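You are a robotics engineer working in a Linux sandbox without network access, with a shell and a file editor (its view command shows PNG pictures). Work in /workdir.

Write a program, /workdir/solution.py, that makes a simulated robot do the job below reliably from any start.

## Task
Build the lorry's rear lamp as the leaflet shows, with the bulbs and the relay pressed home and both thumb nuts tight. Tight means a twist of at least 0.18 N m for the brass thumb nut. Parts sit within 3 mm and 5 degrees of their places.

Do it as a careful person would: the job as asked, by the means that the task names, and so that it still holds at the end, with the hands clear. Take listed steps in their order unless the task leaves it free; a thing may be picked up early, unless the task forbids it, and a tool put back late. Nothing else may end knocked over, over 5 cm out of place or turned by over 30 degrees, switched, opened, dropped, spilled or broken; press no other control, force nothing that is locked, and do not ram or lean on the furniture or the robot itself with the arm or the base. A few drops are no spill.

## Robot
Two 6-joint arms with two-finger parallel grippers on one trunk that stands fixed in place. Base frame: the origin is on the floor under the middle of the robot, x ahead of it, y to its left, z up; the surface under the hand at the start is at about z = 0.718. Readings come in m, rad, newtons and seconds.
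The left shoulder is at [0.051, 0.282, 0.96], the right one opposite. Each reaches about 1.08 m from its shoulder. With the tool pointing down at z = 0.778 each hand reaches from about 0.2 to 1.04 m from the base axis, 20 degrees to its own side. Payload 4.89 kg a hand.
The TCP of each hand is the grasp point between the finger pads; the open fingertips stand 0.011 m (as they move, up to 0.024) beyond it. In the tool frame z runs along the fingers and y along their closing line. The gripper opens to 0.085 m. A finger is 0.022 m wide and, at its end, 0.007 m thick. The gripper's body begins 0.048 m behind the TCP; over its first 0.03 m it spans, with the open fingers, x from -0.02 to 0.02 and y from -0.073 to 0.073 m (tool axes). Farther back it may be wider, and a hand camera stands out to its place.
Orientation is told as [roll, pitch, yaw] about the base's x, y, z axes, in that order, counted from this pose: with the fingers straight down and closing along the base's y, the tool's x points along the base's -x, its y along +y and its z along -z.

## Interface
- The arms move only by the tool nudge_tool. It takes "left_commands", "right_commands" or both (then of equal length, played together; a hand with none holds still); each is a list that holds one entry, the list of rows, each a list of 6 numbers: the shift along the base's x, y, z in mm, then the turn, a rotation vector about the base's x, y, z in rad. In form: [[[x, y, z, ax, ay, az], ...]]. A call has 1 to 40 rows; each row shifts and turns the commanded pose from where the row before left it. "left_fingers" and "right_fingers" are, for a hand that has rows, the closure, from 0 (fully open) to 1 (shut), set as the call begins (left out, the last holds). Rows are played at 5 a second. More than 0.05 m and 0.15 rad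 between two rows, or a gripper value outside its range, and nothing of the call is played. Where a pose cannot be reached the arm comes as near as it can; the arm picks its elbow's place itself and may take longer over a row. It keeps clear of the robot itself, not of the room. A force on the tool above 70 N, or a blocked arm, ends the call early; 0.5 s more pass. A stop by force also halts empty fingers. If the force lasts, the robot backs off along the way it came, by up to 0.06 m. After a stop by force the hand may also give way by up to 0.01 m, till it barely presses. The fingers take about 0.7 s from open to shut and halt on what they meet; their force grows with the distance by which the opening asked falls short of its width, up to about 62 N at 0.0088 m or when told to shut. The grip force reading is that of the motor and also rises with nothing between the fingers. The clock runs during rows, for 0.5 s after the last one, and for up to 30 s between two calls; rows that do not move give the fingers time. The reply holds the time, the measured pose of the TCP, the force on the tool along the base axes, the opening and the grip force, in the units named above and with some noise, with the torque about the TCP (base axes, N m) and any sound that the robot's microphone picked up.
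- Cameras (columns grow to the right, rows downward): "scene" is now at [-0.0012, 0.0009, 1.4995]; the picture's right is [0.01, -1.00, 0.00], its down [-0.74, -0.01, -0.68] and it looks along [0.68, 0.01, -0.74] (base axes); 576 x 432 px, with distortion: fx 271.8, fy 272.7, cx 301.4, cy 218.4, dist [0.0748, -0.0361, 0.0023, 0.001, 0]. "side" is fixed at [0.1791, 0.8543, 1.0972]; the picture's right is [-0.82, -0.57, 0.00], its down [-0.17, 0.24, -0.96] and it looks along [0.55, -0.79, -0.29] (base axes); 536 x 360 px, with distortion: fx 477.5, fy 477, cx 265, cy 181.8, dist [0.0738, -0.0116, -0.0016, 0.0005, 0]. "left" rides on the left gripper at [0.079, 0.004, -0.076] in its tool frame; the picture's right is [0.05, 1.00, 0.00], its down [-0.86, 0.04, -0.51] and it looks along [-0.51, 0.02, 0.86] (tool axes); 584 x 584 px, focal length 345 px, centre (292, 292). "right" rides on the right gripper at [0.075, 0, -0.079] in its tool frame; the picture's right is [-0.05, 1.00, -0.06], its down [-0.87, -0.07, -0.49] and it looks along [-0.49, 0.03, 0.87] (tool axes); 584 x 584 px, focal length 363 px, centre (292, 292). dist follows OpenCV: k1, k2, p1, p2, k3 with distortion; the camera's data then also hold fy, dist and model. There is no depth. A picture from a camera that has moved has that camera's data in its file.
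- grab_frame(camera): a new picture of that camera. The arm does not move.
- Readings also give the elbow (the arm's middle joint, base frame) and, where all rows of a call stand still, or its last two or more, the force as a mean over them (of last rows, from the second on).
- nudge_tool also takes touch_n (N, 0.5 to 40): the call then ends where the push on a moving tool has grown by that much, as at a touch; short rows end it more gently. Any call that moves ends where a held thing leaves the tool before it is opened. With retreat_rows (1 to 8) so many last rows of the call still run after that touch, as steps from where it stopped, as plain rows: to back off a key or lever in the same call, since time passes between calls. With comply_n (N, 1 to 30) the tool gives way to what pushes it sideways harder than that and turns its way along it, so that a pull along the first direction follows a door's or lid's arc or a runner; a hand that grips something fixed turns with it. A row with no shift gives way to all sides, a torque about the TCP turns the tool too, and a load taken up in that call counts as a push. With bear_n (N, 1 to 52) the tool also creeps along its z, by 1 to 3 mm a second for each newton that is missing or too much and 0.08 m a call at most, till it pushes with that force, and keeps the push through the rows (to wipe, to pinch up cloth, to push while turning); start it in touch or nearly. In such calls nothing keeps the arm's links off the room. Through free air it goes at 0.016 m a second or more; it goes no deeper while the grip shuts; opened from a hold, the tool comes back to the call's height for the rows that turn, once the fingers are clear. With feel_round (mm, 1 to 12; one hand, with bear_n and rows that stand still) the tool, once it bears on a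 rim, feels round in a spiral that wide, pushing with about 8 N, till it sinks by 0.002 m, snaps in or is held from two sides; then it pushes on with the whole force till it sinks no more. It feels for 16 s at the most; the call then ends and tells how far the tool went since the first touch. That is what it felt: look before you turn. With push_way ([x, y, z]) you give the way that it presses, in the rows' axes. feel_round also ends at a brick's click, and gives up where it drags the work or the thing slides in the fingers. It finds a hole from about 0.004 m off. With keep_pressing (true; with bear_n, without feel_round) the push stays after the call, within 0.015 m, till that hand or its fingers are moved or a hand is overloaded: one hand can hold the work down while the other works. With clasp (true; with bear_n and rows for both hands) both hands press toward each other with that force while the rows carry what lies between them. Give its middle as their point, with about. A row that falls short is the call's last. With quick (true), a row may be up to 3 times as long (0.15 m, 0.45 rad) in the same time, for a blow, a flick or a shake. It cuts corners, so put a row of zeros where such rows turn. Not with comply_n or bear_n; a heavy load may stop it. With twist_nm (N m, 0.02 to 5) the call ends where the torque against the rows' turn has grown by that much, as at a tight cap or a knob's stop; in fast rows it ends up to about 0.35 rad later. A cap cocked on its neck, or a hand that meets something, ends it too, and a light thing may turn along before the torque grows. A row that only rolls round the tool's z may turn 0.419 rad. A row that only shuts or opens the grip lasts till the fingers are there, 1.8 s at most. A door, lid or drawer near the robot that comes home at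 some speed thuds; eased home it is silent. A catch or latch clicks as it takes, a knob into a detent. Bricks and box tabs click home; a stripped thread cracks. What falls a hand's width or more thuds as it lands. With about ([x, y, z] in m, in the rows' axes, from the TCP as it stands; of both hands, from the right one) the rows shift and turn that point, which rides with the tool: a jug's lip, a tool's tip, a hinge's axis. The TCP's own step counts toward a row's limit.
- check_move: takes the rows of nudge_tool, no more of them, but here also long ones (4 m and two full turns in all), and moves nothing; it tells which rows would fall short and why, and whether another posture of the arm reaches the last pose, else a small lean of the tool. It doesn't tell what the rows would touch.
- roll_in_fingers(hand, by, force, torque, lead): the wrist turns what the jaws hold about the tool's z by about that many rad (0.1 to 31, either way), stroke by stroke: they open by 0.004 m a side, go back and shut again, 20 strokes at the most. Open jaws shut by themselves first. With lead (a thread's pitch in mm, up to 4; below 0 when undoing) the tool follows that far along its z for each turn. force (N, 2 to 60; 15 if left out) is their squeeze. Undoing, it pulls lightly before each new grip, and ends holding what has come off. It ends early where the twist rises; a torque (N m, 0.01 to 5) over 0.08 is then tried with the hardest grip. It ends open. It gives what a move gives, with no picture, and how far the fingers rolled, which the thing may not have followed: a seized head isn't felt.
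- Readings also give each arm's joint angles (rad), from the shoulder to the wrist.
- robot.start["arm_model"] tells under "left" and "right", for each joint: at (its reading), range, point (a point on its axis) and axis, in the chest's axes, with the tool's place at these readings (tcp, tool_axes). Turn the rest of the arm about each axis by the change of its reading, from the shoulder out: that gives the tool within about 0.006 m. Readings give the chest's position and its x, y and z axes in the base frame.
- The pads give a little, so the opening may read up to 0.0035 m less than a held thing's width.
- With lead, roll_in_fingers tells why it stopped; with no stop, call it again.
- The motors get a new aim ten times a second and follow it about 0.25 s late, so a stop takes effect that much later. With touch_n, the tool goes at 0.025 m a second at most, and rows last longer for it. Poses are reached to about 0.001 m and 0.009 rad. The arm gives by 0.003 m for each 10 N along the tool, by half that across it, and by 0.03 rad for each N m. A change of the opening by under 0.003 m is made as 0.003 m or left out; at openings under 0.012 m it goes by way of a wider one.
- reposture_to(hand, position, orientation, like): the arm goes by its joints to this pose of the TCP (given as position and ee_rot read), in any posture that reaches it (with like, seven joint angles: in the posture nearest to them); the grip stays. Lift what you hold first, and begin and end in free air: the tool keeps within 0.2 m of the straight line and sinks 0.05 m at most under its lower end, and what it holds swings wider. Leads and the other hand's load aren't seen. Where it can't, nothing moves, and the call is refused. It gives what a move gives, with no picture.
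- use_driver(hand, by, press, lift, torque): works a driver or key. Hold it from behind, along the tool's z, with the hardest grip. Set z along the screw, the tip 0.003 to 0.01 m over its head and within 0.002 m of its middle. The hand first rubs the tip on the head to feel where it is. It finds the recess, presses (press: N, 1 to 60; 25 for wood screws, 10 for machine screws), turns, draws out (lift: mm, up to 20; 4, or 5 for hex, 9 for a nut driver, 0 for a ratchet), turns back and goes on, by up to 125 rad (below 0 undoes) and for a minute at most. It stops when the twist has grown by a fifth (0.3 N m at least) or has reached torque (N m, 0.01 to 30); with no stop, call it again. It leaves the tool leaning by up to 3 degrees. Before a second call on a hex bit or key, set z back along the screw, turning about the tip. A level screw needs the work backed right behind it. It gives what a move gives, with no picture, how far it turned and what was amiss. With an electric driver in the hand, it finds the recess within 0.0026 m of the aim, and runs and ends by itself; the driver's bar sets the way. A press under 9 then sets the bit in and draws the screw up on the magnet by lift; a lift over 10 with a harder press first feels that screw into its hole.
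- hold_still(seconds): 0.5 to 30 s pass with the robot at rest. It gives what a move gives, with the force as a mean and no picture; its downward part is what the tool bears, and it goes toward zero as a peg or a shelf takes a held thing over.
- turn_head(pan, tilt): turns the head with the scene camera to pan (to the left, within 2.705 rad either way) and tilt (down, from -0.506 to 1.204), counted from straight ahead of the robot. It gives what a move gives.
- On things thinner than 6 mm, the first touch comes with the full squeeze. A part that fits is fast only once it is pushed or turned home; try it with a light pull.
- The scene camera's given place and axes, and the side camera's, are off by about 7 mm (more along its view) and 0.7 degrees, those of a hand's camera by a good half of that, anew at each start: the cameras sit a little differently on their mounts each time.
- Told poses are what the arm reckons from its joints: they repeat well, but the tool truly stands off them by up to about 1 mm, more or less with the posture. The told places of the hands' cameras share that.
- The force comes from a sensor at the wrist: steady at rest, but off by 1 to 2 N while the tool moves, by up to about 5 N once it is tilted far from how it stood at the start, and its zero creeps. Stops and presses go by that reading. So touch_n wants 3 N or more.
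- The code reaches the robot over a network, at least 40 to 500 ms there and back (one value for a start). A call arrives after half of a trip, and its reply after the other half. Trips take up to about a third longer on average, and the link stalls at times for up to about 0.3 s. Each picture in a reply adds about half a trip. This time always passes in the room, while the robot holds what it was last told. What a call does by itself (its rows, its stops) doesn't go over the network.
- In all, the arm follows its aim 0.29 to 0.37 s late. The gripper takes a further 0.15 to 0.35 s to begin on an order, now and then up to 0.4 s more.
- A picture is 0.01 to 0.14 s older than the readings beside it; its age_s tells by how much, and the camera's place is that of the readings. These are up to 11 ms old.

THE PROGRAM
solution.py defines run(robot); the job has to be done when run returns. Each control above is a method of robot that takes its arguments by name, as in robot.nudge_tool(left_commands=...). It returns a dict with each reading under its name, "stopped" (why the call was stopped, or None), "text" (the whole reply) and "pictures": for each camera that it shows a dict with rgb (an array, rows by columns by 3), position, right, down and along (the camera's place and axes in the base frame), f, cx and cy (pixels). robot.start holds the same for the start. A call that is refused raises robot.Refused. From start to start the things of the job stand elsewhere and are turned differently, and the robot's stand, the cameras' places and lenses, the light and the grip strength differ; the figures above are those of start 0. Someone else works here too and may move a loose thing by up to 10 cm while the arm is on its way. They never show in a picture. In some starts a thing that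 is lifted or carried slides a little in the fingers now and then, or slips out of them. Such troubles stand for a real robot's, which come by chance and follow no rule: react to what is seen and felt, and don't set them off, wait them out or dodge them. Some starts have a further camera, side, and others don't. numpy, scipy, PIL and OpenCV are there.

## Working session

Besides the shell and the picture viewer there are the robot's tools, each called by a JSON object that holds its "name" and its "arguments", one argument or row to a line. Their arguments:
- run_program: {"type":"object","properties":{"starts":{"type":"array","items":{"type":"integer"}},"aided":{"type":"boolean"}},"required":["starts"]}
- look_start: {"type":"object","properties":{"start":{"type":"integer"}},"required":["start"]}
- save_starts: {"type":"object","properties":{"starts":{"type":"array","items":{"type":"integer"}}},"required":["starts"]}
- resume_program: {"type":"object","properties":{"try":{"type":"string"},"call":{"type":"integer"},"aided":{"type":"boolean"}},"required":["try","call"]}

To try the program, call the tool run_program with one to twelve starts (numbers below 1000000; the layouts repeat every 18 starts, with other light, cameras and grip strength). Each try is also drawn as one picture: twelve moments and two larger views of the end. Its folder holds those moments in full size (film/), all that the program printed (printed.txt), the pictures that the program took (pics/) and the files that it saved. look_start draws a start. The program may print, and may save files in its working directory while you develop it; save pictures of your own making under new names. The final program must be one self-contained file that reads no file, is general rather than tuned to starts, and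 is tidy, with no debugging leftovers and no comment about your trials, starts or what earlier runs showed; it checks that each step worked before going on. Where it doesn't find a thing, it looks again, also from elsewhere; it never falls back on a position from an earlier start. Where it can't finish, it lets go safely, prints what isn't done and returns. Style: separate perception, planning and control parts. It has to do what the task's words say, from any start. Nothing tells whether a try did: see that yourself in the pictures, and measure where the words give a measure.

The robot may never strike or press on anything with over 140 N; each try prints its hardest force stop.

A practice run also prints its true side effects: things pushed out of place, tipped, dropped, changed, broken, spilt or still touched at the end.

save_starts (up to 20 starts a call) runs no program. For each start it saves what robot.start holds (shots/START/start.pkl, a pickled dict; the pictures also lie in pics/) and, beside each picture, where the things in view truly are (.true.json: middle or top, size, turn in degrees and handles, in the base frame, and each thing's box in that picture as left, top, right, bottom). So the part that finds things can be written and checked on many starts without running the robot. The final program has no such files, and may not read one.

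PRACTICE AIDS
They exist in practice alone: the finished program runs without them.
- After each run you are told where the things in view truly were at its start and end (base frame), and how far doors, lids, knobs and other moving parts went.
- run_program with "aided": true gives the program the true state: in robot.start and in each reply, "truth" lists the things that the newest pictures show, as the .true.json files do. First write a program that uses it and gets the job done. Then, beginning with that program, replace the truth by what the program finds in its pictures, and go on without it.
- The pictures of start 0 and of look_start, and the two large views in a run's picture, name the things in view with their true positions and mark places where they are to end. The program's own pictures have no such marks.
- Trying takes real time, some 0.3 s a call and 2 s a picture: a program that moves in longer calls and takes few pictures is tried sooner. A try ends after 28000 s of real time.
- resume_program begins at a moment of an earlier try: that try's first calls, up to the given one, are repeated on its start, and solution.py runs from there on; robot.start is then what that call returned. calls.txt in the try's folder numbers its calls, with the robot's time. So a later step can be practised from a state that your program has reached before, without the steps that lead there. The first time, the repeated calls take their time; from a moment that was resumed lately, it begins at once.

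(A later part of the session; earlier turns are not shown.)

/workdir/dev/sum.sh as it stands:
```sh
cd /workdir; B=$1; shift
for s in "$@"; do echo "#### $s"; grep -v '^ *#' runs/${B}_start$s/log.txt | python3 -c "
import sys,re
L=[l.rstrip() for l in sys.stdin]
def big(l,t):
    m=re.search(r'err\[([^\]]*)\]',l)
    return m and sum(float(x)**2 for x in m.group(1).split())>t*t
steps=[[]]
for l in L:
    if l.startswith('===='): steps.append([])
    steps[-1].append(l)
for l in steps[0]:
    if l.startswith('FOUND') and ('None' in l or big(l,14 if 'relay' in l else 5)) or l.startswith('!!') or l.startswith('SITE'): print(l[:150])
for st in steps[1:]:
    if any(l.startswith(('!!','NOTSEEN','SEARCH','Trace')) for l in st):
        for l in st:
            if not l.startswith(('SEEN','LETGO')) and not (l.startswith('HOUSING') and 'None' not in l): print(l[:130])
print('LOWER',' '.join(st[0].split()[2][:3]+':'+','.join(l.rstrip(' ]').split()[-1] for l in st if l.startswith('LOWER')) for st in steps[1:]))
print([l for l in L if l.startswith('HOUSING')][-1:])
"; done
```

{"name": "run_program", "arguments": {
  "starts": [54,55,56,57,58,59,60,61,62,63,64,65],
  "aided": true
}}

```text
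start 54: the program ran to its end; ended at 642 s after 345 calls; force stops 0; side effects: none; picture: runs/013_start54/film.png
truly, at the start (base frame, m): lamp reflector middle [0.588, 0.426, 0.73], turned -58.0 degrees; amber lamp lens middle [0.709, -0.231, 0.753], turned 52.0 degrees; lamp reflector middle [0.616, 0.201, 0.736], turned -85.0 degrees; red lamp lens middle [0.826, -0.382, 0.749], turned 133.0 degrees; lamp reflector middle [0.844, 0.259, 0.739], turned -158.0 degrees; white lamp lens middle [0.535, -0.123, 0.745], turned 85.0 degrees; chrome lamp bezel middle [0.885, 0.019, 0.741], turned -85.0 degrees; lamp bulb middle [0.739, 0.274, 0.737], turned 150.0 degrees; lamp bulb middle [0.919, 0.302, 0.728], turned -42.0 degrees; lamp bulb middle [0.548, 0.291, 0.728], turned -22.0 degrees; brass thumb nut middle [0.6, 0.041, 0.725], turned -36.0 degrees; brass thumb nut middle [0.831, -0.253, 0.734], turned 45.0 degrees; flasher relay middle [0.957, -0.391, 0.731], turned -53.0 degrees; rear lamp housing middle [0.737, 0.006, 0.747], turned -85.0 degrees; teal bike shorts middle [0.799, -0.562, 0.751], its own corners (two of the hem, then the upper outer ends) [[0.751, -0.556, 0.719], [0.767, -0.673, 0.719], [0.877, -0.678, 0.723], [0.889, -0.526, 0.721]], the middle of its top edge [0.827, -0.637, 0.719], 19% lying open; lamp kit board middle [0.788, 0.01, 0.73], turned -85.0 degrees
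truly, at the end (base frame, m): lamp reflector middle [0.753, 0.083, 0.754], turned -76.0 degrees; amber lamp lens middle [0.71, -0.231, 0.753], turned 52.0 degrees; lamp reflector middle [0.767, -0.069, 0.754], turned -136.0 degrees; red lamp lens middle [0.826, -0.382, 0.749], turned 133.0 degrees; lamp reflector middle [0.761, 0.007, 0.754], turned 149.0 degrees; white lamp lens middle [0.535, -0.123, 0.745], turned 85.0 degrees; chrome lamp bezel middle [0.885, 0.018, 0.741], turned -85.0 degrees; lamp bulb middle [0.76, 0.007, 0.764], turned 155.0 degrees; lamp bulb middle [0.919, 0.302, 0.728], turned -42.0 degrees; lamp bulb middle [0.753, 0.083, 0.764], turned -116.0 degrees; brass thumb nut middle [0.6, 0.041, 0.725], turned -36.0 degrees; brass thumb nut middle [0.831, -0.253, 0.734], turned 45.0 degrees; flasher relay middle [0.957, -0.391, 0.731], turned -53.0 degrees; teal bike shorts middle [0.799, -0.562, 0.751], its own corners (two of the hem, then the upper outer ends) [[0.751, -0.556, 0.719], [0.767, -0.673, 0.719], [0.877, -0.678, 0.723], [0.889, -0.526, 0.721]], the middle of its top edge [0.827, -0.637, 0.719], 19% lying open
Stopped: a bulb did not get to its seat: no grip has room.
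Not done: right bulb, left lens, middle lens, right lens, bezel, left thumb nut, right thumb nut, relay.

start 55: the program ran to its end; ended at 1290 s after 561 calls; force stops 0; side effects: none; picture: runs/013_start55/film.png
truly, at the start (base frame, m): lamp reflector middle [0.465, 0.272, 0.732], turned 5.0 degrees; amber lamp lens middle [0.723, -0.404, 0.755], turned -169.0 degrees; lamp reflector middle [0.687, 0.163, 0.741], turned -173.0 degrees; red lamp lens middle [0.959, -0.422, 0.75], turned 152.0 degrees; lamp reflector middle [0.906, 0.194, 0.732], turned -38.0 degrees; white lamp lens middle [0.512, -0.255, 0.746], turned 132.0 degrees; chrome lamp bezel middle [0.858, -0.085, 0.743], turned 104.0 degrees; lamp bulb middle [0.577, -0.157, 0.73], turned -150.0 degrees; lamp bulb middle [0.727, 0.298, 0.73], turned 123.0 degrees; lamp bulb middle [0.697, 0.302, 0.73], turned -144.0 degrees; brass thumb nut middle [0.845, -0.567, 0.727], turned -40.0 degrees; flasher relay middle [0.851, -0.284, 0.742], turned -131.0 degrees; rear lamp housing middle [0.703, -0.115, 0.748], turned -84.0 degrees; lamp kit board middle [0.754, -0.109, 0.732], turned -84.0 degrees
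truly, at the end (base frame, m): lamp reflector middle [0.718, -0.037, 0.756], turned -15.0 degrees; amber lamp lens middle [0.717, -0.037, 0.77], turned -128.0 degrees; lamp reflector middle [0.734, -0.186, 0.756], turned 143.0 degrees; red lamp lens middle [0.726, -0.111, 0.77], turned -173.0 degrees; lamp reflector middle [0.725, -0.111, 0.756], turned -100.0 degrees; white lamp lens middle [0.734, -0.186, 0.77], turned -174.0 degrees; chrome lamp bezel middle [0.727, -0.112, 0.752], turned -84.0 degrees; lamp bulb middle [0.718, -0.037, 0.766], turned -152.0 degrees; lamp bulb middle [0.726, -0.111, 0.766], turned 152.0 degrees; lamp bulb middle [0.734, -0.186, 0.766], turned 100.0 degrees; brass thumb nut middle [0.741, -0.247, 0.764], turned -35.0 degrees; brass thumb nut middle [0.711, 0.024, 0.764], turned 105.0 degrees; flasher relay middle [0.669, -0.155, 0.76], turned -84.0 degrees
truly, parts that move: brown carton back wall turns from 90 (shut) to 0 (open) degrees: 178 at the start, 178 to 178 on the way, 178 at the end
The lamp is built.

start 56: the program ran to its end; ended at 1418 s after 631 calls; force stops 0; side effects: none; picture: runs/013_start56/film.png
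truly, at the start (base frame, m): lamp reflector middle [0.827, 0.376, 0.725], turned 173.0 degrees; amber lamp lens middle [0.849, -0.431, 0.748], turned -146.0 degrees; lamp reflector middle [0.658, 0.092, 0.725], turned -43.0 degrees; red lamp lens middle [0.758, -0.393, 0.748], turned 86.0 degrees; lamp reflector middle [0.964, 0.226, 0.734], turned -171.0 degrees; white lamp lens middle [0.644, -0.295, 0.744], turned -4.0 degrees; chrome lamp bezel middle [0.931, -0.06, 0.736], turned 81.0 degrees; lamp bulb middle [0.872, 0.14, 0.731], turned 119.0 degrees; lamp bulb middle [0.9, 0.263, 0.731], turned -56.0 degrees; lamp bulb middle [0.817, 0.135, 0.731], turned 170.0 degrees; brass thumb nut middle [0.936, -0.258, 0.728], turned -68.0 degrees; brass thumb nut middle [1.015, -0.355, 0.719], turned -147.0 degrees; flasher relay middle [0.822, -0.262, 0.735], turned -127.0 degrees; rear lamp housing middle [0.78, -0.062, 0.742], turned -93.0 degrees; lamp kit board middle [0.834, -0.064, 0.724], turned -93.0 degrees; teal bike shorts middle [0.769, -0.633, 0.745], its own corners (two of the hem, then the upper outer ends) [[0.722, -0.621, 0.713], [0.723, -0.739, 0.713], [0.831, -0.758, 0.716], [0.863, -0.61, 0.715]], the middle of its top edge [0.787, -0.711, 0.713], 19% lying open
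truly, at the end (base frame, m): lamp reflector middle [0.803, -0.063, 0.749], turned 107.0 degrees; amber lamp lens middle [0.807, 0.016, 0.764], turned -109.0 degrees; lamp reflector middle [0.8, -0.142, 0.749], turned -26.0 degrees; red lamp lens middle [0.803, -0.062, 0.764], turned 143.0 degrees; lamp reflector middle [0.807, 0.017, 0.749], turned 162.0 degrees; white lamp lens middle [0.799, -0.141, 0.764], turned 42.0 degrees; chrome lamp bezel middle [0.804, -0.063, 0.746], turned 87.0 degrees; lamp bulb middle [0.804, -0.063, 0.76], turned 143.0 degrees; lamp bulb middle [0.807, 0.016, 0.76], turned 40.0 degrees; lamp bulb middle [0.8, -0.143, 0.76], turned 143.0 degrees; brass thumb nut middle [0.81, 0.082, 0.758], turned -73.0 degrees; brass thumb nut middle [0.797, -0.208, 0.758], turned 165.0 degrees; flasher relay middle [0.737, -0.1, 0.754], turned -92.0 degrees; teal bike shorts middle [0.769, -0.633, 0.745], its own corners (two of the hem, then the upper outer ends) [[0.722, -0.621, 0.713], [0.723, -0.739, 0.713], [0.831, -0.758, 0.716], [0.863, -0.61, 0.715]], the middle of its top edge [0.787, -0.711, 0.713], 19% lying open
truly, parts that move: brown carton left bottom flap turns from 90 (shut) to 0 (open) degrees: 0 at the start, 0 to 0 on the way, 0 at the end; brown carton back wall turns from 90 (shut) to 0 (open) degrees: 178 at the start, 178 to 178 on the way, 178 at the end
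The lamp is built.

start 57: the program ran to its end; ended at 1370 s after 559 calls; force stops 0; side effects: none; picture: runs/013_start57/film.png
truly, at the start (base frame, m): lamp reflector middle [0.709, 0.331, 0.727], turned 5.0 degrees; amber lamp lens middle [0.737, -0.388, 0.751], turned 175.0 degrees; lamp reflector middle [0.816, 0.203, 0.736], turned 149.0 degrees; red lamp lens middle [0.585, -0.471, 0.751], turned -80.0 degrees; lamp reflector middle [0.834, 0.332, 0.727], turned 130.0 degrees; white lamp lens middle [0.408, -0.187, 0.742], turned 149.0 degrees; chrome lamp bezel middle [0.847, -0.103, 0.738], turned 77.0 degrees; lamp bulb middle [0.563, 0.025, 0.725], turned -56.0 degrees; lamp bulb middle [0.918, 0.175, 0.728], turned 24.0 degrees; lamp bulb middle [0.655, 0.103, 0.734], turned 72.0 degrees; brass thumb nut middle [0.788, -0.286, 0.731], turned -54.0 degrees; brass thumb nut middle [0.865, -0.33, 0.731], turned 155.0 degrees; flasher relay middle [0.895, -0.47, 0.728], turned 155.0 degrees; rear lamp housing middle [0.686, -0.109, 0.744], turned -93.0 degrees; lamp kit board middle [0.739, -0.112, 0.727], turned -93.0 degrees
truly, at the end (base frame, m): lamp reflector middle [0.705, -0.189, 0.752], turned -58.0 degrees; amber lamp lens middle [0.713, -0.031, 0.767], turned -144.0 degrees; lamp reflector middle [0.713, -0.03, 0.752], turned 81.0 degrees; red lamp lens middle [0.709, -0.11, 0.767], turned -21.0 degrees; lamp reflector middle [0.709, -0.11, 0.752], turned 69.0 degrees; white lamp lens middle [0.705, -0.19, 0.767], turned -179.0 degrees; chrome lamp bezel middle [0.71, -0.111, 0.748], turned 87.0 degrees; lamp bulb middle [0.714, -0.03, 0.763], turned -127.0 degrees; lamp bulb middle [0.706, -0.19,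 0.763], turned 172.0 degrees; lamp bulb middle [0.71, -0.11, 0.763], turned -179.0 degrees; brass thumb nut middle [0.717, 0.036, 0.761], turned -61.0 degrees; brass thumb nut middle [0.702, -0.255, 0.761], turned 169.0 degrees; flasher relay middle [0.642, -0.146, 0.757], turned -93.0 degrees; teal bike shorts middle [0.669, -0.681, 0.747], its own corners (two of the hem, then the upper outer ends) [[0.622, -0.668, 0.716], [0.622, -0.786, 0.716], [0.73, -0.806, 0.719], [0.764, -0.658, 0.717]], the middle of its top edge [0.687, -0.758, 0.716], 19% lying open
truly, parts that move: brown carton back bottom flap turns from 90 (shut) to 0 (open) degrees: 0 at the start, 0 to 0 on the way, 0 at the end; brown carton back wall turns from 90 (shut) to 0 (open) degrees: 178 at the start, 178 to 178 on the way, 178 at the end
The lamp is built.

start 58: the program ran to its end; ended at 1398 s after 603 calls; force stops 0; side effects: none; picture: runs/013_start58/film.png
truly, at the start (base frame, m): lamp reflector middle [0.821, 0.34, 0.738], turned 155.0 degrees; amber lamp lens middle [0.731, -0.199, 0.753], turned -114.0 degrees; lamp reflector middle [0.843, 0.498, 0.729], turned -28.0 degrees; red lamp lens middle [0.857, -0.354, 0.75], turned -16.0 degrees; lamp reflector middle [0.954, 0.434, 0.735], turned -59.0 degrees; white lamp lens middle [0.62, -0.056, 0.744], turned -149.0 degrees; chrome lamp bezel middle [0.917, 0.066, 0.74], turned -93.0 degrees; lamp bulb middle [0.663, 0.464, 0.727], turned 95.0 degrees; lamp bulb middle [0.778, 0.243, 0.736], turned -63.0 degrees; lamp bulb middle [0.716, 0.236, 0.736], turned 15.0 degrees; brass thumb nut middle [1.07, -0.26, 0.724], turned -129.0 degrees; brass thumb nut middle [0.844, -0.183, 0.732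], turned -82.0 degrees; flasher relay middle [0.939, -0.355, 0.73], turned -172.0 degrees; rear lamp housing middle [0.775, 0.036, 0.746], turned -86.0 degrees; lamp kit board middle [0.827, 0.039, 0.729], turned -86.0 degrees
truly, at the end (base frame, m): lamp reflector middle [0.798, 0.038, 0.753], turned 12.0 degrees; amber lamp lens middle [0.792, 0.116, 0.768], turned -85.0 degrees; lamp reflector middle [0.792, 0.116, 0.753], turned -84.0 degrees; red lamp lens middle [0.798, 0.038, 0.768], turned 34.0 degrees; lamp reflector middle [0.803, -0.04, 0.753], turned -154.0 degrees; white lamp lens middle [0.802, -0.039, 0.768], turned -108.0 degrees; chrome lamp bezel middle [0.798, 0.038, 0.75], turned -86.0 degrees; lamp bulb middle [0.793, 0.116, 0.764], turned 152.0 degrees; lamp bulb middle [0.803, -0.04, 0.764], turned 153.0 degrees; lamp bulb middle [0.798, 0.038, 0.764], turned 158.0 degrees; brass thumb nut middle [0.788, 0.18, 0.762], turned 17.0 degrees; brass thumb nut middle [0.807, -0.104, 0.762], turned 172.0 degrees; flasher relay middle [0.736, -0.005, 0.758], turned -86.0 degrees
truly, parts that move: brown carton left bottom flap turns from 90 (shut) to 0 (open) degrees: 0 at the start, 0 to 0 on the way, 0 at the end; brown carton back wall turns from 90 (shut) to 0 (open) degrees: 178 at the start, 178 to 178 on the way, 178 at the end
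The lamp is built.

start 59: the program ran to its end; ended at 1279 s after 570 calls; force stops 0; side effects: none; picture: runs/013_start59/film.png
truly, at the start (base frame, m): lamp reflector middle [0.67, 0.367, 0.732], turned 37.0 degrees; amber lamp lens middle [0.809, -0.353, 0.75], turned -140.0 degrees; lamp reflector middle [0.935, 0.221, 0.736], turned -178.0 degrees; red lamp lens middle [0.645, -0.327, 0.75], turned 20.0 degrees; lamp reflector middle [0.779, 0.448, 0.727], turned -95.0 degrees; white lamp lens middle [0.623, -0.209, 0.747], turned -92.0 degrees; chrome lamp bezel middle [0.916, -0.029, 0.738], turned 105.0 degrees; lamp bulb middle [0.696, 0.23, 0.734], turned -176.0 degrees; lamp bulb middle [0.848, 0.178, 0.734], turned -54.0 degrees; lamp bulb middle [0.795, 0.331, 0.734], turned 140.0 degrees; brass thumb nut middle [0.974, -0.348, 0.721], turned -179.0 degrees; brass thumb nut middle [0.903, -0.385, 0.73], turned 134.0 degrees; flasher relay middle [0.888, -0.442, 0.728], turned 43.0 degrees; rear lamp housing middle [0.753, -0.011, 0.744], turned -95.0 degrees; lamp kit board middle [0.806, -0.015, 0.726], turned -95.0 degrees; teal bike shorts middle [0.72, -0.581, 0.747], its own corners (two of the hem, then the upper outer ends) [[0.674, -0.567, 0.715], [0.67, -0.685, 0.715], [0.777, -0.708, 0.719], [0.815, -0.561, 0.717]], the middle of its top edge [0.735, -0.659, 0.715], 19% lying open
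truly, at the end (base frame, m): lamp reflector middle [0.771, -0.09, 0.751], turned -26.0 degrees; amber lamp lens middle [0.784, 0.067, 0.766], turned -95.0 degrees; lamp reflector middle [0.784, 0.066, 0.751], turned 148.0 degrees; red lamp lens middle [0.777, -0.012, 0.766], turned 78.0 degrees; lamp reflector middle [0.777, -0.012, 0.751], turned -165.0 degrees; white lamp lens middle [0.771, -0.09, 0.766], turned -27.0 degrees; chrome lamp bezel middle [0.778, -0.013, 0.748], turned 85.0 degrees; lamp bulb middle [0.771, -0.091, 0.762], turned 148.0 degrees; lamp bulb middle [0.777, -0.012, 0.762], turned 47.0 degrees; lamp bulb middle [0.784, 0.066, 0.762], turned 147.0 degrees; brass thumb nut middle [0.789, 0.131, 0.76], turned 167.0 degrees; brass thumb nut middle [0.765, -0.155, 0.76], turned 122.0 degrees; flasher relay middle [0.709, -0.046, 0.756], turned -95.0 degrees; teal bike shorts middle [0.72, -0.581, 0.747], its own corners (two of the hem, then the upper outer ends) [[0.674, -0.567, 0.715], [0.67, -0.685, 0.715], [0.777, -0.707, 0.718], [0.815, -0.561, 0.717]], the middle of its top edge [0.735, -0.659, 0.715], 18% lying open
truly, parts that move: brown carton back bottom flap turns from 90 (shut) to 0 (open) degrees: 0 at the start, 0 to 0 on the way, 0 at the end
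The lamp is built.

start 60: the program ran to its end; ended at 1300 s after 553 calls; force stops 0; side effects: none; picture: runs/013_start60/film.png
truly, at the start (base frame, m): lamp reflector middle [0.408, 0.238, 0.728], turned -95.0 degrees; amber lamp lens middle [0.649, -0.099, 0.751], turned -114.0 degrees; lamp reflector middle [0.852, 0.562, 0.728], turned -103.0 degrees; red lamp lens middle [0.926, -0.158, 0.742], turned -73.0 degrees; lamp reflector middle [0.821, 0.341, 0.736], turned 138.0 degrees; white lamp lens middle [0.635, -0.192, 0.751], turned -179.0 degrees; chrome lamp bezel middle [0.798, 0.158, 0.738], turned 105.0 degrees; lamp bulb middle [0.904, 0.387, 0.726], turned -147.0 degrees; lamp bulb middle [0.534, 0.43, 0.726], turned -142.0 degrees; lamp bulb middle [0.662, 0.5, 0.734], turned -159.0 degrees; brass thumb nut middle [0.776, -0.093, 0.731], turned 130.0 degrees; brass thumb nut middle [0.715, -0.13, 0.731], turned 5.0 degrees; flasher relay middle [0.836, -0.245, 0.729], turned -149.0 degrees; rear lamp housing middle [0.658, 0.154, 0.744], turned -91.0 degrees; lamp kit board middle [0.71, 0.153, 0.727], turned -91.0 degrees; teal bike shorts middle [0.66, -0.417, 0.748], its own corners (two of the hem, then the upper outer ends) [[0.613, -0.406, 0.717], [0.616, -0.524, 0.717], [0.725, -0.54, 0.72], [0.753, -0.391, 0.718]], the middle of its top edge [0.68, -0.494, 0.717], 19% lying open
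truly, at the end (base frame, m): lamp reflector middle [0.68, 0.155, 0.752], turned -141.0 degrees; amber lamp lens middle [0.681, 0.231, 0.766], turned -114.0 degrees; lamp reflector middle [0.679, 0.079, 0.752], turned 147.0 degrees; red lamp lens middle [0.68, 0.155, 0.766], turned -92.0 degrees; lamp reflector middle [0.682, 0.231, 0.752], turned 112.0 degrees; white lamp lens middle [0.678, 0.079, 0.766], turned -146.0 degrees; chrome lamp bezel middle [0.681, 0.155, 0.748], turned 89.0 degrees; lamp bulb middle [0.681, 0.154, 0.762], turned 128.0 degrees; lamp bulb middle [0.68, 0.078, 0.762], turned -156.0 degrees; lamp bulb middle [0.682, 0.23, 0.762], turned 162.0 degrees; brass thumb nut middle [0.679, 0.016, 0.76], turned 64.0 degrees; brass thumb nut middle [0.683, 0.293, 0.76], turned -59.0 degrees; flasher relay middle [0.618, 0.117, 0.756], turned -91.0 degrees; teal bike shorts middle [0.66, -0.417, 0.748], its own corners (two of the hem, then the upper outer ends) [[0.613, -0.406, 0.717], [0.616, -0.524, 0.717], [0.725, -0.54, 0.72], [0.753, -0.391, 0.718]], the middle of its top edge [0.68, -0.494, 0.717], 19% lying open; folded orange bike shorts middle [0.487, -0.739, 0.739], turned 0.0 degrees; folded black bike shorts middle [0.49, -0.758, 0.723], turned -2.0 degrees
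truly, parts that move: brown carton back bottom flap turns from 90 (shut) to 0 (open) degrees: 0 at the start, 0 to 0 on the way, 0 at the end
The lamp is built.

start 61: the program ran to its end; ended at 1495 s after 671 calls; force stops 0; side effects: none; picture: runs/013_start61/film.png
truly, at the start (base frame, m): lamp reflector middle [0.665, 0.425, 0.73], turned 94.0 degrees; amber lamp lens middle [0.627, -0.394, 0.752], turned 62.0 degrees; lamp reflector middle [0.529, 0.196, 0.73], turned 144.0 degrees; red lamp lens middle [0.779, -0.408, 0.751], turned -81.0 degrees; lamp reflector middle [0.756, 0.444, 0.73], turned -140.0 degrees; white lamp lens middle [0.608, -0.216, 0.754], turned 11.0 degrees; chrome lamp bezel middle [0.846, -0.019, 0.741], turned 109.0 degrees; lamp bulb middle [0.8, 0.303, 0.737], turned -7.0 degrees; lamp bulb middle [0.662, 0.189, 0.737], turned 176.0 degrees; lamp bulb middle [0.882, 0.407, 0.728], turned -39.0 degrees; brass thumb nut middle [0.963, -0.405, 0.725], turned -9.0 degrees; brass thumb nut middle [0.852, -0.183, 0.734], turned -159.0 degrees; flasher relay middle [0.924, -0.267, 0.731], turned 120.0 degrees; rear lamp housing middle [0.691, -0.001, 0.747], turned -92.0 degrees; lamp kit board middle [0.744, -0.002, 0.73], turned -92.0 degrees
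truly, at the end (base frame, m): lamp reflector middle [0.713, -0.081, 0.755], turned 23.0 degrees; amber lamp lens middle [0.715, 0.078, 0.77], turned 169.0 degrees; lamp reflector middle [0.715, 0.078, 0.755], turned 124.0 degrees; red lamp lens middle [0.713, -0.001, 0.77], turned -74.0 degrees; lamp reflector middle [0.713, -0.001, 0.755], turned 157.0 degrees; white lamp lens middle [0.712, -0.08, 0.77], turned 45.0 degrees; chrome lamp bezel middle [0.714, -0.001, 0.751], turned 89.0 degrees; lamp bulb middle [0.716, 0.078, 0.766], turned 28.0 degrees; lamp bulb middle [0.714, -0.001, 0.766], turned 142.0 degrees; lamp bulb middle [0.712, -0.08, 0.766], turned 61.0 degrees; brass thumb nut middle [0.717, 0.143, 0.763], turned -11.0 degrees; brass thumb nut middle [0.711, -0.145, 0.763], turned 144.0 degrees; flasher relay middle [0.648, -0.039, 0.759], turned -91.0 degrees; teal bike shorts middle [0.686, -0.572, 0.75], its own corners (two of the hem, then the upper outer ends) [[0.639, -0.56, 0.719], [0.641, -0.678, 0.719], [0.75, -0.696, 0.722], [0.78, -0.547, 0.72]], the middle of its top edge [0.705, -0.649, 0.719], 19% lying open
The lamp is built.

start 62: the program ran to its end; ended at 1253 s after 537 calls; force stops 0; side effects: none; picture: runs/013_start62/film.png
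truly, at the start (base frame, m): lamp reflector middle [0.832, 0.185, 0.735], turned 142.0 degrees; amber lamp lens middle [0.476, -0.484, 0.741], turned -131.0 degrees; lamp reflector middle [0.94, 0.124, 0.735], turned 61.0 degrees; red lamp lens middle [0.638, -0.328, 0.749], turned 22.0 degrees; lamp reflector middle [0.691, 0.119, 0.735], turned -18.0 degrees; white lamp lens middle [0.739, -0.498, 0.749], turned 10.0 degrees; chrome lamp bezel middle [0.886, -0.148, 0.737], turned -97.0 degrees; lamp bulb middle [0.834, 0.299, 0.725], turned 0.0 degrees; lamp bulb middle [0.669, 0.179, 0.727], turned 147.0 degrees; lamp bulb middle [0.634, -0.068, 0.725], turned -43.0 degrees; brass thumb nut middle [0.885, -0.518, 0.73], turned -115.0 degrees; brass thumb nut middle [0.803, -0.355, 0.73], turned 166.0 degrees; flasher relay middle [0.812, -0.403, 0.736], turned 128.0 degrees; teal bike shorts middle [0.681, -0.699, 0.747], its own corners (two of the hem, then the upper outer ends) [[0.635, -0.683, 0.715], [0.627, -0.801, 0.715], [0.733, -0.827, 0.719], [0.777, -0.682, 0.717]], the middle of its top edge [0.693, -0.777, 0.716], 19% lying open; rear lamp housing middle [0.738, -0.13, 0.743], turned -97.0 degrees; lamp kit board middle [0.789, -0.136, 0.726], turned -97.0 degrees
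truly, at the end (base frame, m): lamp reflector middle [0.77, -0.057, 0.75], turned 96.0 degrees; amber lamp lens middle [0.77, -0.057, 0.765], turned -76.0 degrees; lamp reflector middle [0.761, -0.133, 0.75], turned 90.0 degrees; red lamp lens middle [0.761, -0.132, 0.765], turned 67.0 degrees; lamp reflector middle [0.752, -0.209, 0.75], turned 56.0 degrees; white lamp lens middle [0.752, -0.208, 0.765], turned 84.0 degrees; chrome lamp bezel middle [0.762, -0.132, 0.747], turned -97.0 degrees; lamp bulb middle [0.77, -0.057, 0.761], turned -30.0 degrees; lamp bulb middle [0.752, -0.208, 0.761], turned 176.0 degrees; lamp bulb middle [0.761, -0.133, 0.761], turned -80.0 degrees; brass thumb nut middle [0.778, 0.005, 0.758], turned 28.0 degrees; brass thumb nut middle [0.745, -0.271, 0.758], turned -37.0 degrees; flasher relay middle [0.694, -0.163, 0.755], turned -97.0 degrees; teal bike shorts middle [0.681, -0.699, 0.747], its own corners (two of the hem, then the upper outer ends) [[0.635, -0.683, 0.715], [0.627, -0.801, 0.715], [0.733, -0.827, 0.719], [0.777, -0.682, 0.717]], the middle of its top edge [0.693, -0.777, 0.716], 19% lying open
truly, parts that move: brown carton left bottom flap turns from 90 (shut) to 0 (open) degrees: 0 at the start, 0 to 0 on the way, 0 at the end; brown carton back bottom flap turns from 90 (shut) to 0 (open) degrees: 0 at the start, 0 to 0 on the way, 0 at the end
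The lamp is built.

start 63: the program ran to its end; ended at 1647 s after 603 calls; force stops 1, the hardest at 70 N; side effects: none; picture: runs/013_start63/film.png
truly, at the start (base frame, m): lamp reflector middle [0.609, 0.426, 0.739], turned -22.0 degrees; amber lamp lens middle [0.74, -0.121, 0.754], turned -124.0 degrees; lamp reflector middle [0.563, 0.246, 0.736], turned 100.0 degrees; red lamp lens middle [0.773, -0.281, 0.754], turned 4.0 degrees; lamp reflector middle [0.792, 0.447, 0.739], turned -58.0 degrees; white lamp lens middle [0.628, -0.151, 0.754], turned -16.0 degrees; chrome lamp bezel middle [0.856, 0.123, 0.741], turned 89.0 degrees; lamp bulb middle [0.745, 0.342, 0.752], turned -78.0 degrees; lamp bulb middle [0.661, 0.53, 0.728], turned 80.0 degrees; lamp bulb middle [0.804, 0.327, 0.737], turned -147.0 degrees; brass thumb nut middle [1.069, -0.205, 0.725], turned -57.0 degrees; brass thumb nut middle [0.864, -0.106, 0.734], turned 116.0 degrees; flasher relay middle [0.902, -0.199, 0.74], turned -118.0 degrees; rear lamp housing middle [0.692, 0.085, 0.747], turned -83.0 degrees; lamp kit board middle [0.745, 0.092, 0.73], turned -83.0 degrees; teal bike shorts middle [0.776, -0.48, 0.75], its own corners (two of the hem, then the upper outer ends) [[0.727, -0.475, 0.719], [0.747, -0.592, 0.719], [0.857, -0.592, 0.722], [0.864, -0.441, 0.72]], the middle of its top edge [0.806, -0.553, 0.719], 19% lying open
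truly, at the end (base frame, m): lamp reflector middle [0.709, 0.12, 0.755], turned -71.0 degrees; amber lamp lens middle [0.695, 0.198, 0.77], turned -125.0 degrees; lamp reflector middle [0.722, 0.042, 0.755], turned 67.0 degrees; red lamp lens middle [0.709, 0.12, 0.77], turned 31.0 degrees; lamp reflector middle [0.694, 0.198, 0.755], turned -96.0 degrees; white lamp lens middle [0.723, 0.042, 0.77], turned 28.0 degrees; chrome lamp bezel middle [0.708, 0.12, 0.751], turned 100.0 degrees; lamp bulb middle [0.723, 0.041, 0.766], turned -81.0 degrees; lamp bulb middle [0.695, 0.197, 0.766], turned 40.0 degrees; lamp bulb middle [0.709, 0.119, 0.766], turned 167.0 degrees; brass thumb nut middle [0.683, 0.262, 0.763], turned -77.0 degrees; brass thumb nut middle [0.734, -0.023, 0.763], turned -167.0 degrees; flasher relay middle [0.651, 0.069, 0.759], turned -80.0 degrees; teal bike shorts middle [0.776, -0.48, 0.75], its own corners (two of the hem, then the upper outer ends) [[0.727, -0.475, 0.719], [0.747, -0.592, 0.719], [0.857, -0.592, 0.722], [0.864, -0.441, 0.72]], the middle of its top edge [0.806, -0.553, 0.719], 19% lying open
truly, parts that move: brown carton back bottom flap turns from 90 (shut) to 0 (open) degrees: 0 at the start, 0 to 0 on the way, 0 at the end; brown carton back wall turns from 90 (shut) to 0 (open) degrees: 178 at the start, 178 to 178 on the way, 178 at the end
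The lamp is built.

start 64: the program ran to its end; ended at 1188 s after 565 calls; force stops 0; side effects: none; picture: runs/013_start64/film.png
truly, at the start (base frame, m): lamp reflector middle [0.838, 0.418, 0.727], turned 87.0 degrees; amber lamp lens middle [0.838, -0.223, 0.75], turned 66.0 degrees; lamp reflector middle [0.665, 0.27, 0.735], turned -34.0 degrees; red lamp lens middle [0.652, -0.341, 0.75], turned -177.0 degrees; lamp reflector middle [0.904, 0.359, 0.735], turned -77.0 degrees; white lamp lens middle [0.587, -0.171, 0.746], turned -74.0 degrees; chrome lamp bezel middle [0.861, -0.022, 0.737], turned -76.0 degrees; lamp bulb middle [0.853, 0.278, 0.733], turned 104.0 degrees; lamp bulb middle [0.747, 0.348, 0.733], turned 72.0 degrees; lamp bulb middle [0.915, 0.231, 0.733], turned -27.0 degrees; brass thumb nut middle [0.783, -0.381, 0.73], turned -143.0 degrees; brass thumb nut middle [1.001, -0.34, 0.721], turned 61.0 degrees; flasher relay middle [0.754, -0.204, 0.736], turned 133.0 degrees; rear lamp housing middle [0.719, -0.012, 0.743], turned -93.0 degrees; lamp kit board middle [0.772, -0.015, 0.726], turned -93.0 degrees
truly, at the end (base frame, m): lamp reflector middle [0.743, -0.013, 0.751], turned 11.0 degrees; amber lamp lens middle [0.748, 0.065, 0.766], turned 94.0 degrees; lamp reflector middle [0.738, -0.092, 0.751], turned -55.0 degrees; red lamp lens middle [0.743, -0.013, 0.766], turned -124.0 degrees; lamp reflector middle [0.748, 0.066, 0.751], turned -128.0 degrees; white lamp lens middle [0.738, -0.092, 0.766], turned -10.0 degrees; chrome lamp bezel middle [0.743, -0.013, 0.747], turned -94.0 degrees; lamp bulb middle [0.738, -0.092, 0.762], turned 148.0 degrees; lamp bulb middle [0.748, 0.065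, 0.762], turned 148.0 degrees; lamp bulb middle [0.743, -0.013, 0.762], turned 43.0 degrees; brass thumb nut middle [0.735, -0.157, 0.759], turned 154.0 degrees; brass thumb nut middle [0.752, 0.13, 0.759], turned 40.0 degrees; flasher relay middle [0.676, -0.049, 0.756], turned -93.0 degrees; teal bike shorts middle [0.7, -0.583, 0.747], its own corners (two of the hem, then the upper outer ends) [[0.653, -0.57, 0.715], [0.652, -0.689, 0.715], [0.76, -0.709, 0.718], [0.794, -0.561, 0.717]], the middle of its top edge [0.717, -0.661, 0.715], 19% lying open
The lamp is built.

start 65: the program ran to its end; ended at 1386 s after 566 calls; force stops 1, the hardest at 70 N; side effects: none; picture: runs/013_start65/film.png
truly, at the start (base frame, m): lamp reflector middle [0.655, 0.136, 0.729], turned -16.0 degrees; amber lamp lens middle [0.779, -0.413, 0.752], turned -83.0 degrees; lamp reflector middle [0.842, 0.24, 0.738], turned -27.0 degrees; red lamp lens middle [0.962, -0.391, 0.748], turned -153.0 degrees; lamp reflector middle [1.042, 0.195, 0.729], turned 167.0 degrees; white lamp lens middle [0.634, -0.208, 0.743], turned 107.0 degrees; chrome lamp bezel middle [0.943, -0.089, 0.739], turned -105.0 degrees; lamp bulb middle [0.866, 0.357, 0.727], turned -3.0 degrees; lamp bulb middle [0.799, 0.369, 0.727], turned 52.0 degrees; lamp bulb middle [0.878, 0.13, 0.736], turned -39.0 degrees; brass thumb nut middle [0.909, -0.315, 0.732], turned -80.0 degrees; brass thumb nut middle [0.823, -0.349, 0.732], turned -150.0 degrees; flasher relay middle [0.853, -0.414, 0.739], turned -120.0 degrees; teal bike shorts middle [0.739, -0.625, 0.75], its own corners (two of the hem, then the upper outer ends) [[0.693, -0.61, 0.718], [0.686, -0.728, 0.718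], [0.793, -0.753, 0.721], [0.834, -0.607, 0.72]], the middle of its top edge [0.752, -0.703, 0.718], 19% lying open; rear lamp housing middle [0.786, -0.055, 0.745], turned -96.0 degrees; lamp kit board middle [0.836, -0.061, 0.729], turned -96.0 degrees
truly, at the end (base frame, m): lamp reflector middle [0.809, -0.057, 0.753], turned 13.0 degrees; amber lamp lens middle [0.817, 0.017, 0.767], turned -37.0 degrees; lamp reflector middle [0.817, 0.017, 0.753], turned -131.0 degrees; red lamp lens middle [0.809, -0.057, 0.767], turned -98.0 degrees; lamp reflector middle [0.802, -0.132, 0.753], turned 107.0 degrees; white lamp lens middle [0.802, -0.132, 0.767], turned 152.0 degrees; chrome lamp bezel middle [0.809, -0.057, 0.749], turned -95.0 degrees; lamp bulb middle [0.81, -0.058, 0.763], turned 53.0 degrees; lamp bulb middle [0.817, 0.017, 0.763], turned 34.0 degrees; lamp bulb middle [0.803, -0.132, 0.763], turned 151.0 degrees; brass thumb nut middle [0.823, 0.078, 0.76], turned -22.0 degrees; brass thumb nut middle [0.797, -0.194, 0.76], turned -75.0 degrees; flasher relay middle [0.745, -0.089, 0.757], turned -96.0 degrees; teal bike shorts middle [0.739, -0.625, 0.75], its own corners (two of the hem, then the upper outer ends) [[0.693, -0.61, 0.718], [0.686, -0.728, 0.718], [0.793, -0.753, 0.721], [0.834, -0.607, 0.72]], the middle of its top edge [0.752, -0.703, 0.718], 19% lying open
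truly, parts that move: brown carton left wall turns from 90 (shut) to 0 (open) degrees: 2 at the start, 2 to 2 on the way, 2 at the end; brown carton back bottom flap turns from 90 (shut) to 0 (open) degrees: 0 at the start, 0 to 0 on the way, 0 at the end
The lamp is built.
```

```bash
cd /workdir; sh dev/sum.sh 013 54 63 | cut -c1-140 | awk '!(/no grip has room|PLAN bulb None/ && c++>3)' | head -90
```

```text
#### 54
SITE [737.08   4.86 741.3 ] -84.93436495639041 0.9450519585043472 [array([-0.63, -0.7 , -0.73]), array([0., 0., 0.])]
==== STEP bulb  #259 t436
EXAMINE #263 bulb at[-295.3 219. -13.3] t80 err[-0.4 -0.9 0.8] T80 s0.25
PLAN bulb None
EXAMINE #270 bulb at[-295.3 218.8 -13.3] t80 err[-0.6 -0.9 0.8] T80 s0.27
PLAN bulb None
EXAMINE #277 bulb at[-295.2 218.5 -13.3] t80 err[-0.8 -1. 0.8] T80 s0.25
PLAN bulb None
EXAMINE #284 bulb at[-295.2 219. -13.3] t80 err[-0.4 -0.9 0.8] T80 s0.24
PLAN bulb None
EXAMINE #291 bulb at[-295.1 218.9 -13.3] t80 err[-0.5 -1.1 0.8] T80 s0.28
EXAMINE #298 bulb at[-295.6 218.6 -13.3] t80 err[-0.8 -0.7 0.8] T80 s0.25
EXAMINE #305 bulb at[-295.2 219.1 -13.3] t80 err[-0.3 -1. 0.8] T80 s0.24
EXAMINE #312 bulb at[-295.3 219.1 -13.3] t80 err[-0.3 -0.9 0.8] T80 s0.25
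EXAMINE #319 bulb at[-295.4 218.6 -13.3] t80 err[-0.8 -0.8 0.8] T80 s0.27
EXAMINE #326 bulb at[-295.3 219.1 -13.3] t80 err[-0.3 -0.9 0.8] T80 s0.24
EXAMINE #333 bulb at[-295.3 218.9 -13.3] t80 err[-0.5 -0.9 0.8] T80 s0.29
EXAMINE #340 bulb at[-295.7 218.5 -13.3] t80 err[-0.9 -0.6 0.8] T80 s0.26
END
LOWER ref:0.9 ref:0.7 ref:-0.6 bul:-0.2 bul:-0.3,2.3 bul:
['HOUSING #343 [0.3 0.3] -0.00 s0.74 [-0.2 -0.1]']
#### 63
SITE [691.92  86.33 742.25] -82.98362459308663 0.9864502965186892 [array([-0.53,  0.54,  0.88]), array([0., 0., 0.])]
==== STEP lens red #314 t631
EXAMINE #319 lens at[378.5 37.2 13. ] t0 err[-0. 1.3 1.1] T0 s0.54
PLAN lens R c1.2 tilt0/0 w54 op70/70 seat
INHAND #332 at[ 3.2 26. 70.6] t1 err[0.7 2.3 0.9] T15
LOWER #338 [ 2.3 -7.2 35.6]
DRAW #339 True
!! set_down Mishap it would not go in #339
HOUSING #346 None [-29.7  -3.4]
EXAMINE #353 lens at[ 7.2 -225.4 4. ] t0 err[0.1 0.1 1.2] T0 s0.55
PLAN lens L c1.0 tilt0/0 w54 op70/70 seat
INHAND #362 at[-32.9 20.8 70.7] t0 err[0.4 0.1 1. ] T0
LOWER #365 [-0.   0.2  1.2]
LOWER ref:1. ref:1.1 ref:0.4 bul:1.7 bul:0.5 bul:-0.7 len:1.1 len:35.6,1.2 len:1.2 bez:1. thu:1.5 thu:1. rel:-0.4,-1.,1.5
['HOUSING #602 [-30.8  -3.2] 3.29 s0.64 [-29.7  -3.4]']
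```

```bash
cd /workdir; sh dev/sum.sh 013 55 56 57 58 59 60 61 62 64 65 | grep -v "^SITE\|^END" | cut -c1-135
```

```text
#### 55
LOWER ref:0.5 ref:1. ref:0.9 bul:3.4 bul:-3.2 bul:2.8 len:1.2 len:1.1 len:1. bez:-0.6 thu:-0.1 thu:0. rel:-0.3,1.5
['HOUSING #560 [-0.7  0.5] 0.03 s0.62 [-0.5  0.7]']
#### 56
==== STEP bezel  #420 t703
EXAMINE #424 bezel at[ -9.4 152.1 -0.4] t0 err[-0.2 0.5 -0.3] T0 s0.42
PLAN bezel R c1.8 tilt20/20 w71 op85/85 seat
INHAND #434 at[-0.3 24.5 76.6] t0 err[-0.1 0. 0.1] T0
LOWER #448 [ 0.7  0.8 -0.3]
NOTSEEN #455 bezel at[ 0.3 24.4 9. ] t0 err[-0.2 -0.5 -1. ] T0 s0.00 [0.1 0.5 0.5]
EXAMINE #459 bezel at[-0.6 24.6 9. ] t0 err[ 0. 0.4 -1. ] T0 s0.38
LOWER ref:0.9 ref:0.7 ref:1.1 bul:0.7 bul:-0.1,1.3 bul:-0.3,0.9 len:0.9 len:1.2 len:1.7 bez:-0.3 thu:1.3 thu:1.4 rel:0.1,0.4,0.4
['HOUSING #630 [0.4 0.2] -0.09 s0.64 [-0.2  0.3]']
#### 57
LOWER ref:1.2 ref:1. ref:1. bul:1.9 bul:0.8 bul:0.2,1. len:0.9 len:1.1 len:1.1 bez:-1.3 thu:0.4 thu:1.1 rel:-0.6,1.
['HOUSING #558 [-0.8  0.1] 0.24 s0.65 [-0.2  1.2]']
#### 58
==== STEP thumb nut  #406 t727
EXAMINE #411 thumb nut at[323.6 281.2 -16.5] t0 err[-0.5 0.8 0. ] T0 s0.65
PLAN thumb nut R c3.3 tilt35/35 w25 op41/41 seat
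NOTSEEN #414 thumb nut at[323.6 281.2 -16.5] t0 err[-28.5 96.8 0. ] T0 s-0.03 [ 0. -0.  0.]
!! take Mishap it was no longer where it had been seen #414
EXAMINE #421 thumb nut None was at[323.6 281.2 -16.5] t0 err[-28.5 96.8 0. ] T0
SEARCH #427 False thumb nut [[424.0, 303.0, -14.0]]
EXAMINE #431 thumb nut None was at[423.9 302.9 -16.5] t0 err[-0.6 0.9 0. ] T0
SEARCH #431 True thumb nut [[424.0, 303.0, -14.0], [424.0, 303.0, -14.0]]
EXAMINE #435 thumb nut at[424. 303. -16.5] t0 err[-0.5 0.7 0. ] T0 s0.66
PLAN thumb nut R c3.9 tilt35/35 w25 op41/41 seat
INHAND #445 at[-146.9 23. 51. ] t0 err[-0.5 0.2 0.8] T0
LOWER #449 [-0.2 -0.1  1.1]
LOWER ref:1. ref:1.2 ref:8.8 bul:2.8 bul:1.9 bul:0.2,1.2 len:1.7 len:0.7 len:0.9 bez:4.9 thu:1.1 thu:0.9 rel:-0.3,-0.4,1.8
['HOUSING #602 [-0.8 -0.2] -0.20 s0.70 [-0.  -0.2]']
#### 59
==== STEP bezel  #373 t610
EXAMINE #377 bezel at[ 4.8 167.6 -0.4] t0 err[-0.3 0.5 -0.4] T0 s0.41
PLAN bezel R c2.0 tilt20/20 w71 op85/85 seat
INHAND #389 at[-0.6 24.5 77.2] t0 err[ 0.4 0.3 -0.3] T1
LOWER #401 [ 1.8  3.1 19.4]
NOTSEEN #408 bezel at[-0. 24.5 9. ] t0 err[-0.6 0.8 -1.2] T0 s0.00 [ 0.4 -0.1  0.1]
EXAMINE #412 bezel at[ 0. 25.1 9. ] t0 err[-0. 0.7 -1.2] T0 s0.32
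LOWER ref:1.1 ref:1. ref:-0.3 bul:0.1 bul:0.2 bul:0.2,1.6 len:0.9 len:1. len:1.8 bez:19.4 thu:0.4 thu:0.6 rel:-0.2,1.5
['HOUSING #569 [-0.2  0.5] -0.11 s0.65 [-0.3  0.6]']
#### 60
==== STEP bezel  #351 t597
EXAMINE #356 bezel at[ -6.5 147.8 -0.6] t0 err[-0.5 -0.6 -0.2] T0 s0.42
PLAN bezel L c1.0 tilt0/0 w68 op84/84 seat
!! set_down Mishap stopped in row 6 (left hand): the held thing left the tool; the commanded pose is now the measured one #365
EXAMINE #374 bezel None was at[-4.3 98.9 77.7] t1 err[-45.9 0.2 74. ] T0
SEARCH #380 False bezel [[-5.0, 147.0, -0.0], [-5.0, 147.0, -0.0], [-5.0, 147.0, -0.0]]
EXAMINE #384 bezel at[ -5.2 146.6 -0.2] t0 err[-0.6 0.2 0.1] T0 s0.43
PLAN bezel L c1.2 tilt0/0 w68 op84/84 seat
INHAND #391 at[ 0.3 23.9 77.7] t0 err[-0.1 0.2 0.1] T0
LOWER #403 [-0.2  1.3  0.5]
NOTSEEN #410 bezel at[-0.1 24. 9. ] t0 err[-0. -1.4 -1.1] T0 s0.00 [-0.3  0.8 -0.5]
EXAMINE #414 bezel at[-1.3 23.7 9. ] t0 err[-0.3 -0.2 -1.1] T0 s0.40
LOWER ref:1. ref:0.8 ref:1. bul:2.3 bul:2.9 bul:2.3 len:1.1 len:0.7 len:5.7 bez:0.5 thu:-0.5 thu:-0.4 rel:-0.,1.6
['HOUSING #552 [-0.9 -0. ] 0.20 s0.68 [-1.1 -0.2]']
#### 61
==== STEP bulb  #242 t407
EXAMINE #246 bulb at[-419. 180.8 -13.3] t80 err[ 0.6 -1. 1. ] T81 s0.42
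PLAN bulb L c1.0 tilt0/0 w15 op31/31 [-331. -177.  -17.]
INHAND #258 at[-330.8 -200.2 13.2] t80 err[0.3 0.5 1.1] T81
LOWER #263 [0.4 0.5 0.6]
EXAMINE #271 bulb at[-330.4 -199.9 -13.3] t80 err[0.5 0. 1. ] T80 s0.29
PLAN bulb L c3.4 tilt45/35 w25 op41/41 seat
!! take Mishap the fingers did not get round it #279
EXAMINE #286 bulb at[-330.5 -200. -13.3] t80 err[0.5 0.1 1. ] T80 s0.26
PLAN bulb L c6.4 tilt45/35 w25 op41/41 seat
!! take Mishap the fingers did not get round it #295
EXAMINE #302 bulb at[-330.2 -199.6 -13.3] t80 err[ 0.8 -0.2 1. ] T80 s0.35
PLAN bulb L c0.4 tilt0/0 w25 op41/41 [-331. -177.  -17.]
DRAW #309 True
INHAND #311 at[-330. -199.8 13.1] t80 err[ 0.6 -0.3 1. ] T80
LOWER #313 [ 0.1 -0.3 -0.3]
EXAMINE #321 bulb at[-329.9 -200. -13.3] t80 err[ 0.4 -0.4 1. ] T80 s0.30
PLAN bulb L c0.9 tilt0/0 w15 op31/31 [-331. -177.  -17.]
DRAW #330 True
INHAND #332 at[-330.2 -200.1 13.4] t80 err[ 1.3 -0.2 1.3] T80
LOWER #334 [-0.1 -0.1 -0. ]
EXAMINE #342 bulb at[-329.9 -199.8 -13.3] t80 err[ 0.6 -0.4 1. ] T80 s0.30
PLAN bulb L c2.4 tilt0/0 w48 op64/64 [-297. -209.  -17.]
INHAND #352 at[-319.5 -209.2 13. ] t80 err[-0. 0.6 0.9] T81
LOWER #357 [-0.2 -0.1  0.1]
EXAMINE #365 bulb at[-318.2 -209.4 -13.3] t80 err[ 0.8 -0.7 1. ] T81 s0.32
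PLAN bulb L c3.4 tilt45/35 w25 op41/41 seat
INHAND #372 at[81.3 24.6 58.5] t0 err[0.4 0.1 0.8] T0
LOWER #376 [1. 0. 1.]
LOWER ref:1. ref:0.9 ref:0.8 bul:0.7 bul:1.3 bul:0.6,-0.3,-0.,0.1,1. len:0.8 len:0.3 len:0.9 bez:10.5 thu:0. thu:0.6 rel:-0.2,-0.8
['HOUSING #670 [-0.3 -0.3] 0.61 s0.71 [ 0.  -0.8]']
#### 62
LOWER ref:1.1 ref:1. ref:0.8 bul:0.3 bul:2.2 bul:1.9 len:4.6 len:0.9 len:4.8 bez:7.3 thu:0. thu:-0.1 rel:0.2,1.1
['HOUSING #536 [-0.2  0.4] 0.05 s0.67 [-0.1  1.4]']
#### 64
==== STEP lens amber #292 t454
EXAMINE #297 lens at[206.6 133.3 13. ] t0 err[ 0.8 -0.1 1.1] T0 s0.63
PLAN lens R c1.1 tilt0/0 w54 op70/70 seat
NOTSEEN #302 lens at[206.6 133.3 13. ] t0 err[52.8 81.9 1.1] T0 s0.00 [0.4 0.  0.2]
!! take Mishap it was no longer where it had been seen #302
EXAMINE #309 lens None was at[206.6 133.3 13. ] t0 err[52.8 81.9 1.1] T0
SEARCH #315 False lens [[293.0, 85.0, 25.0]]
EXAMINE #319 lens at[293.3 85.2 13. ] t0 err[ 0.5 -0.5 1.1] T0 s0.58
PLAN lens R c1.1 tilt0/0 w54 op70/70 seat
INHAND #328 at[-79.2 25.3 70.1] t0 err[ 0.2 -0.8 1.3] T0
LOWER #333 [ 0.3 -0.6  1. ]
LOWER ref:1. ref:0.9 ref:1. bul:2.6 bul:0.4 bul:-0.,2.4 len:1. len:1.2 len:1.4 bez:0.9 thu:-0.9 thu:-0.3 rel:-1.,1.9
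['HOUSING #564 [-0.1  0.4] -0.06 s0.68 [-0.2  0.3]']
#### 65
==== STEP bezel  #365 t669
EXAMINE #369 bezel at[ 18.1 171.7 -0.1] t0 err[ 0. -0.6 0.8] T0 s0.37
PLAN bezel R c1.7 tilt20/20 w67 op83/83 seat
INHAND #380 at[ 0.5 25.2 77.9] t0 err[ 0.5 -1.2 0.7] T1
LOWER #392 [ 0.1  2.2 -0.1]
NOTSEEN #399 bezel at[-0.5 25.9 9. ] t0 err[ 0.3 -1.3 -0.7] T0 s0.00 [-0.5  0.5  0.3]
EXAMINE #403 bezel at[-1.5 25.8 9. ] t0 err[ 0.3 -0.4 -0.7] T0 s0.37
LOWER ref:1. ref:1.2 ref:0.6 bul:0.1 bul:0.4 bul:2.7 len:1.2 len:1.2 len:-1. bez:-0.1 thu:0.4 thu:0.1 rel:2.2,4.4,1.4
['HOUSING #565 [-0.4  1.5] 0.33 s0.60 [-1.6  1.8]']
```

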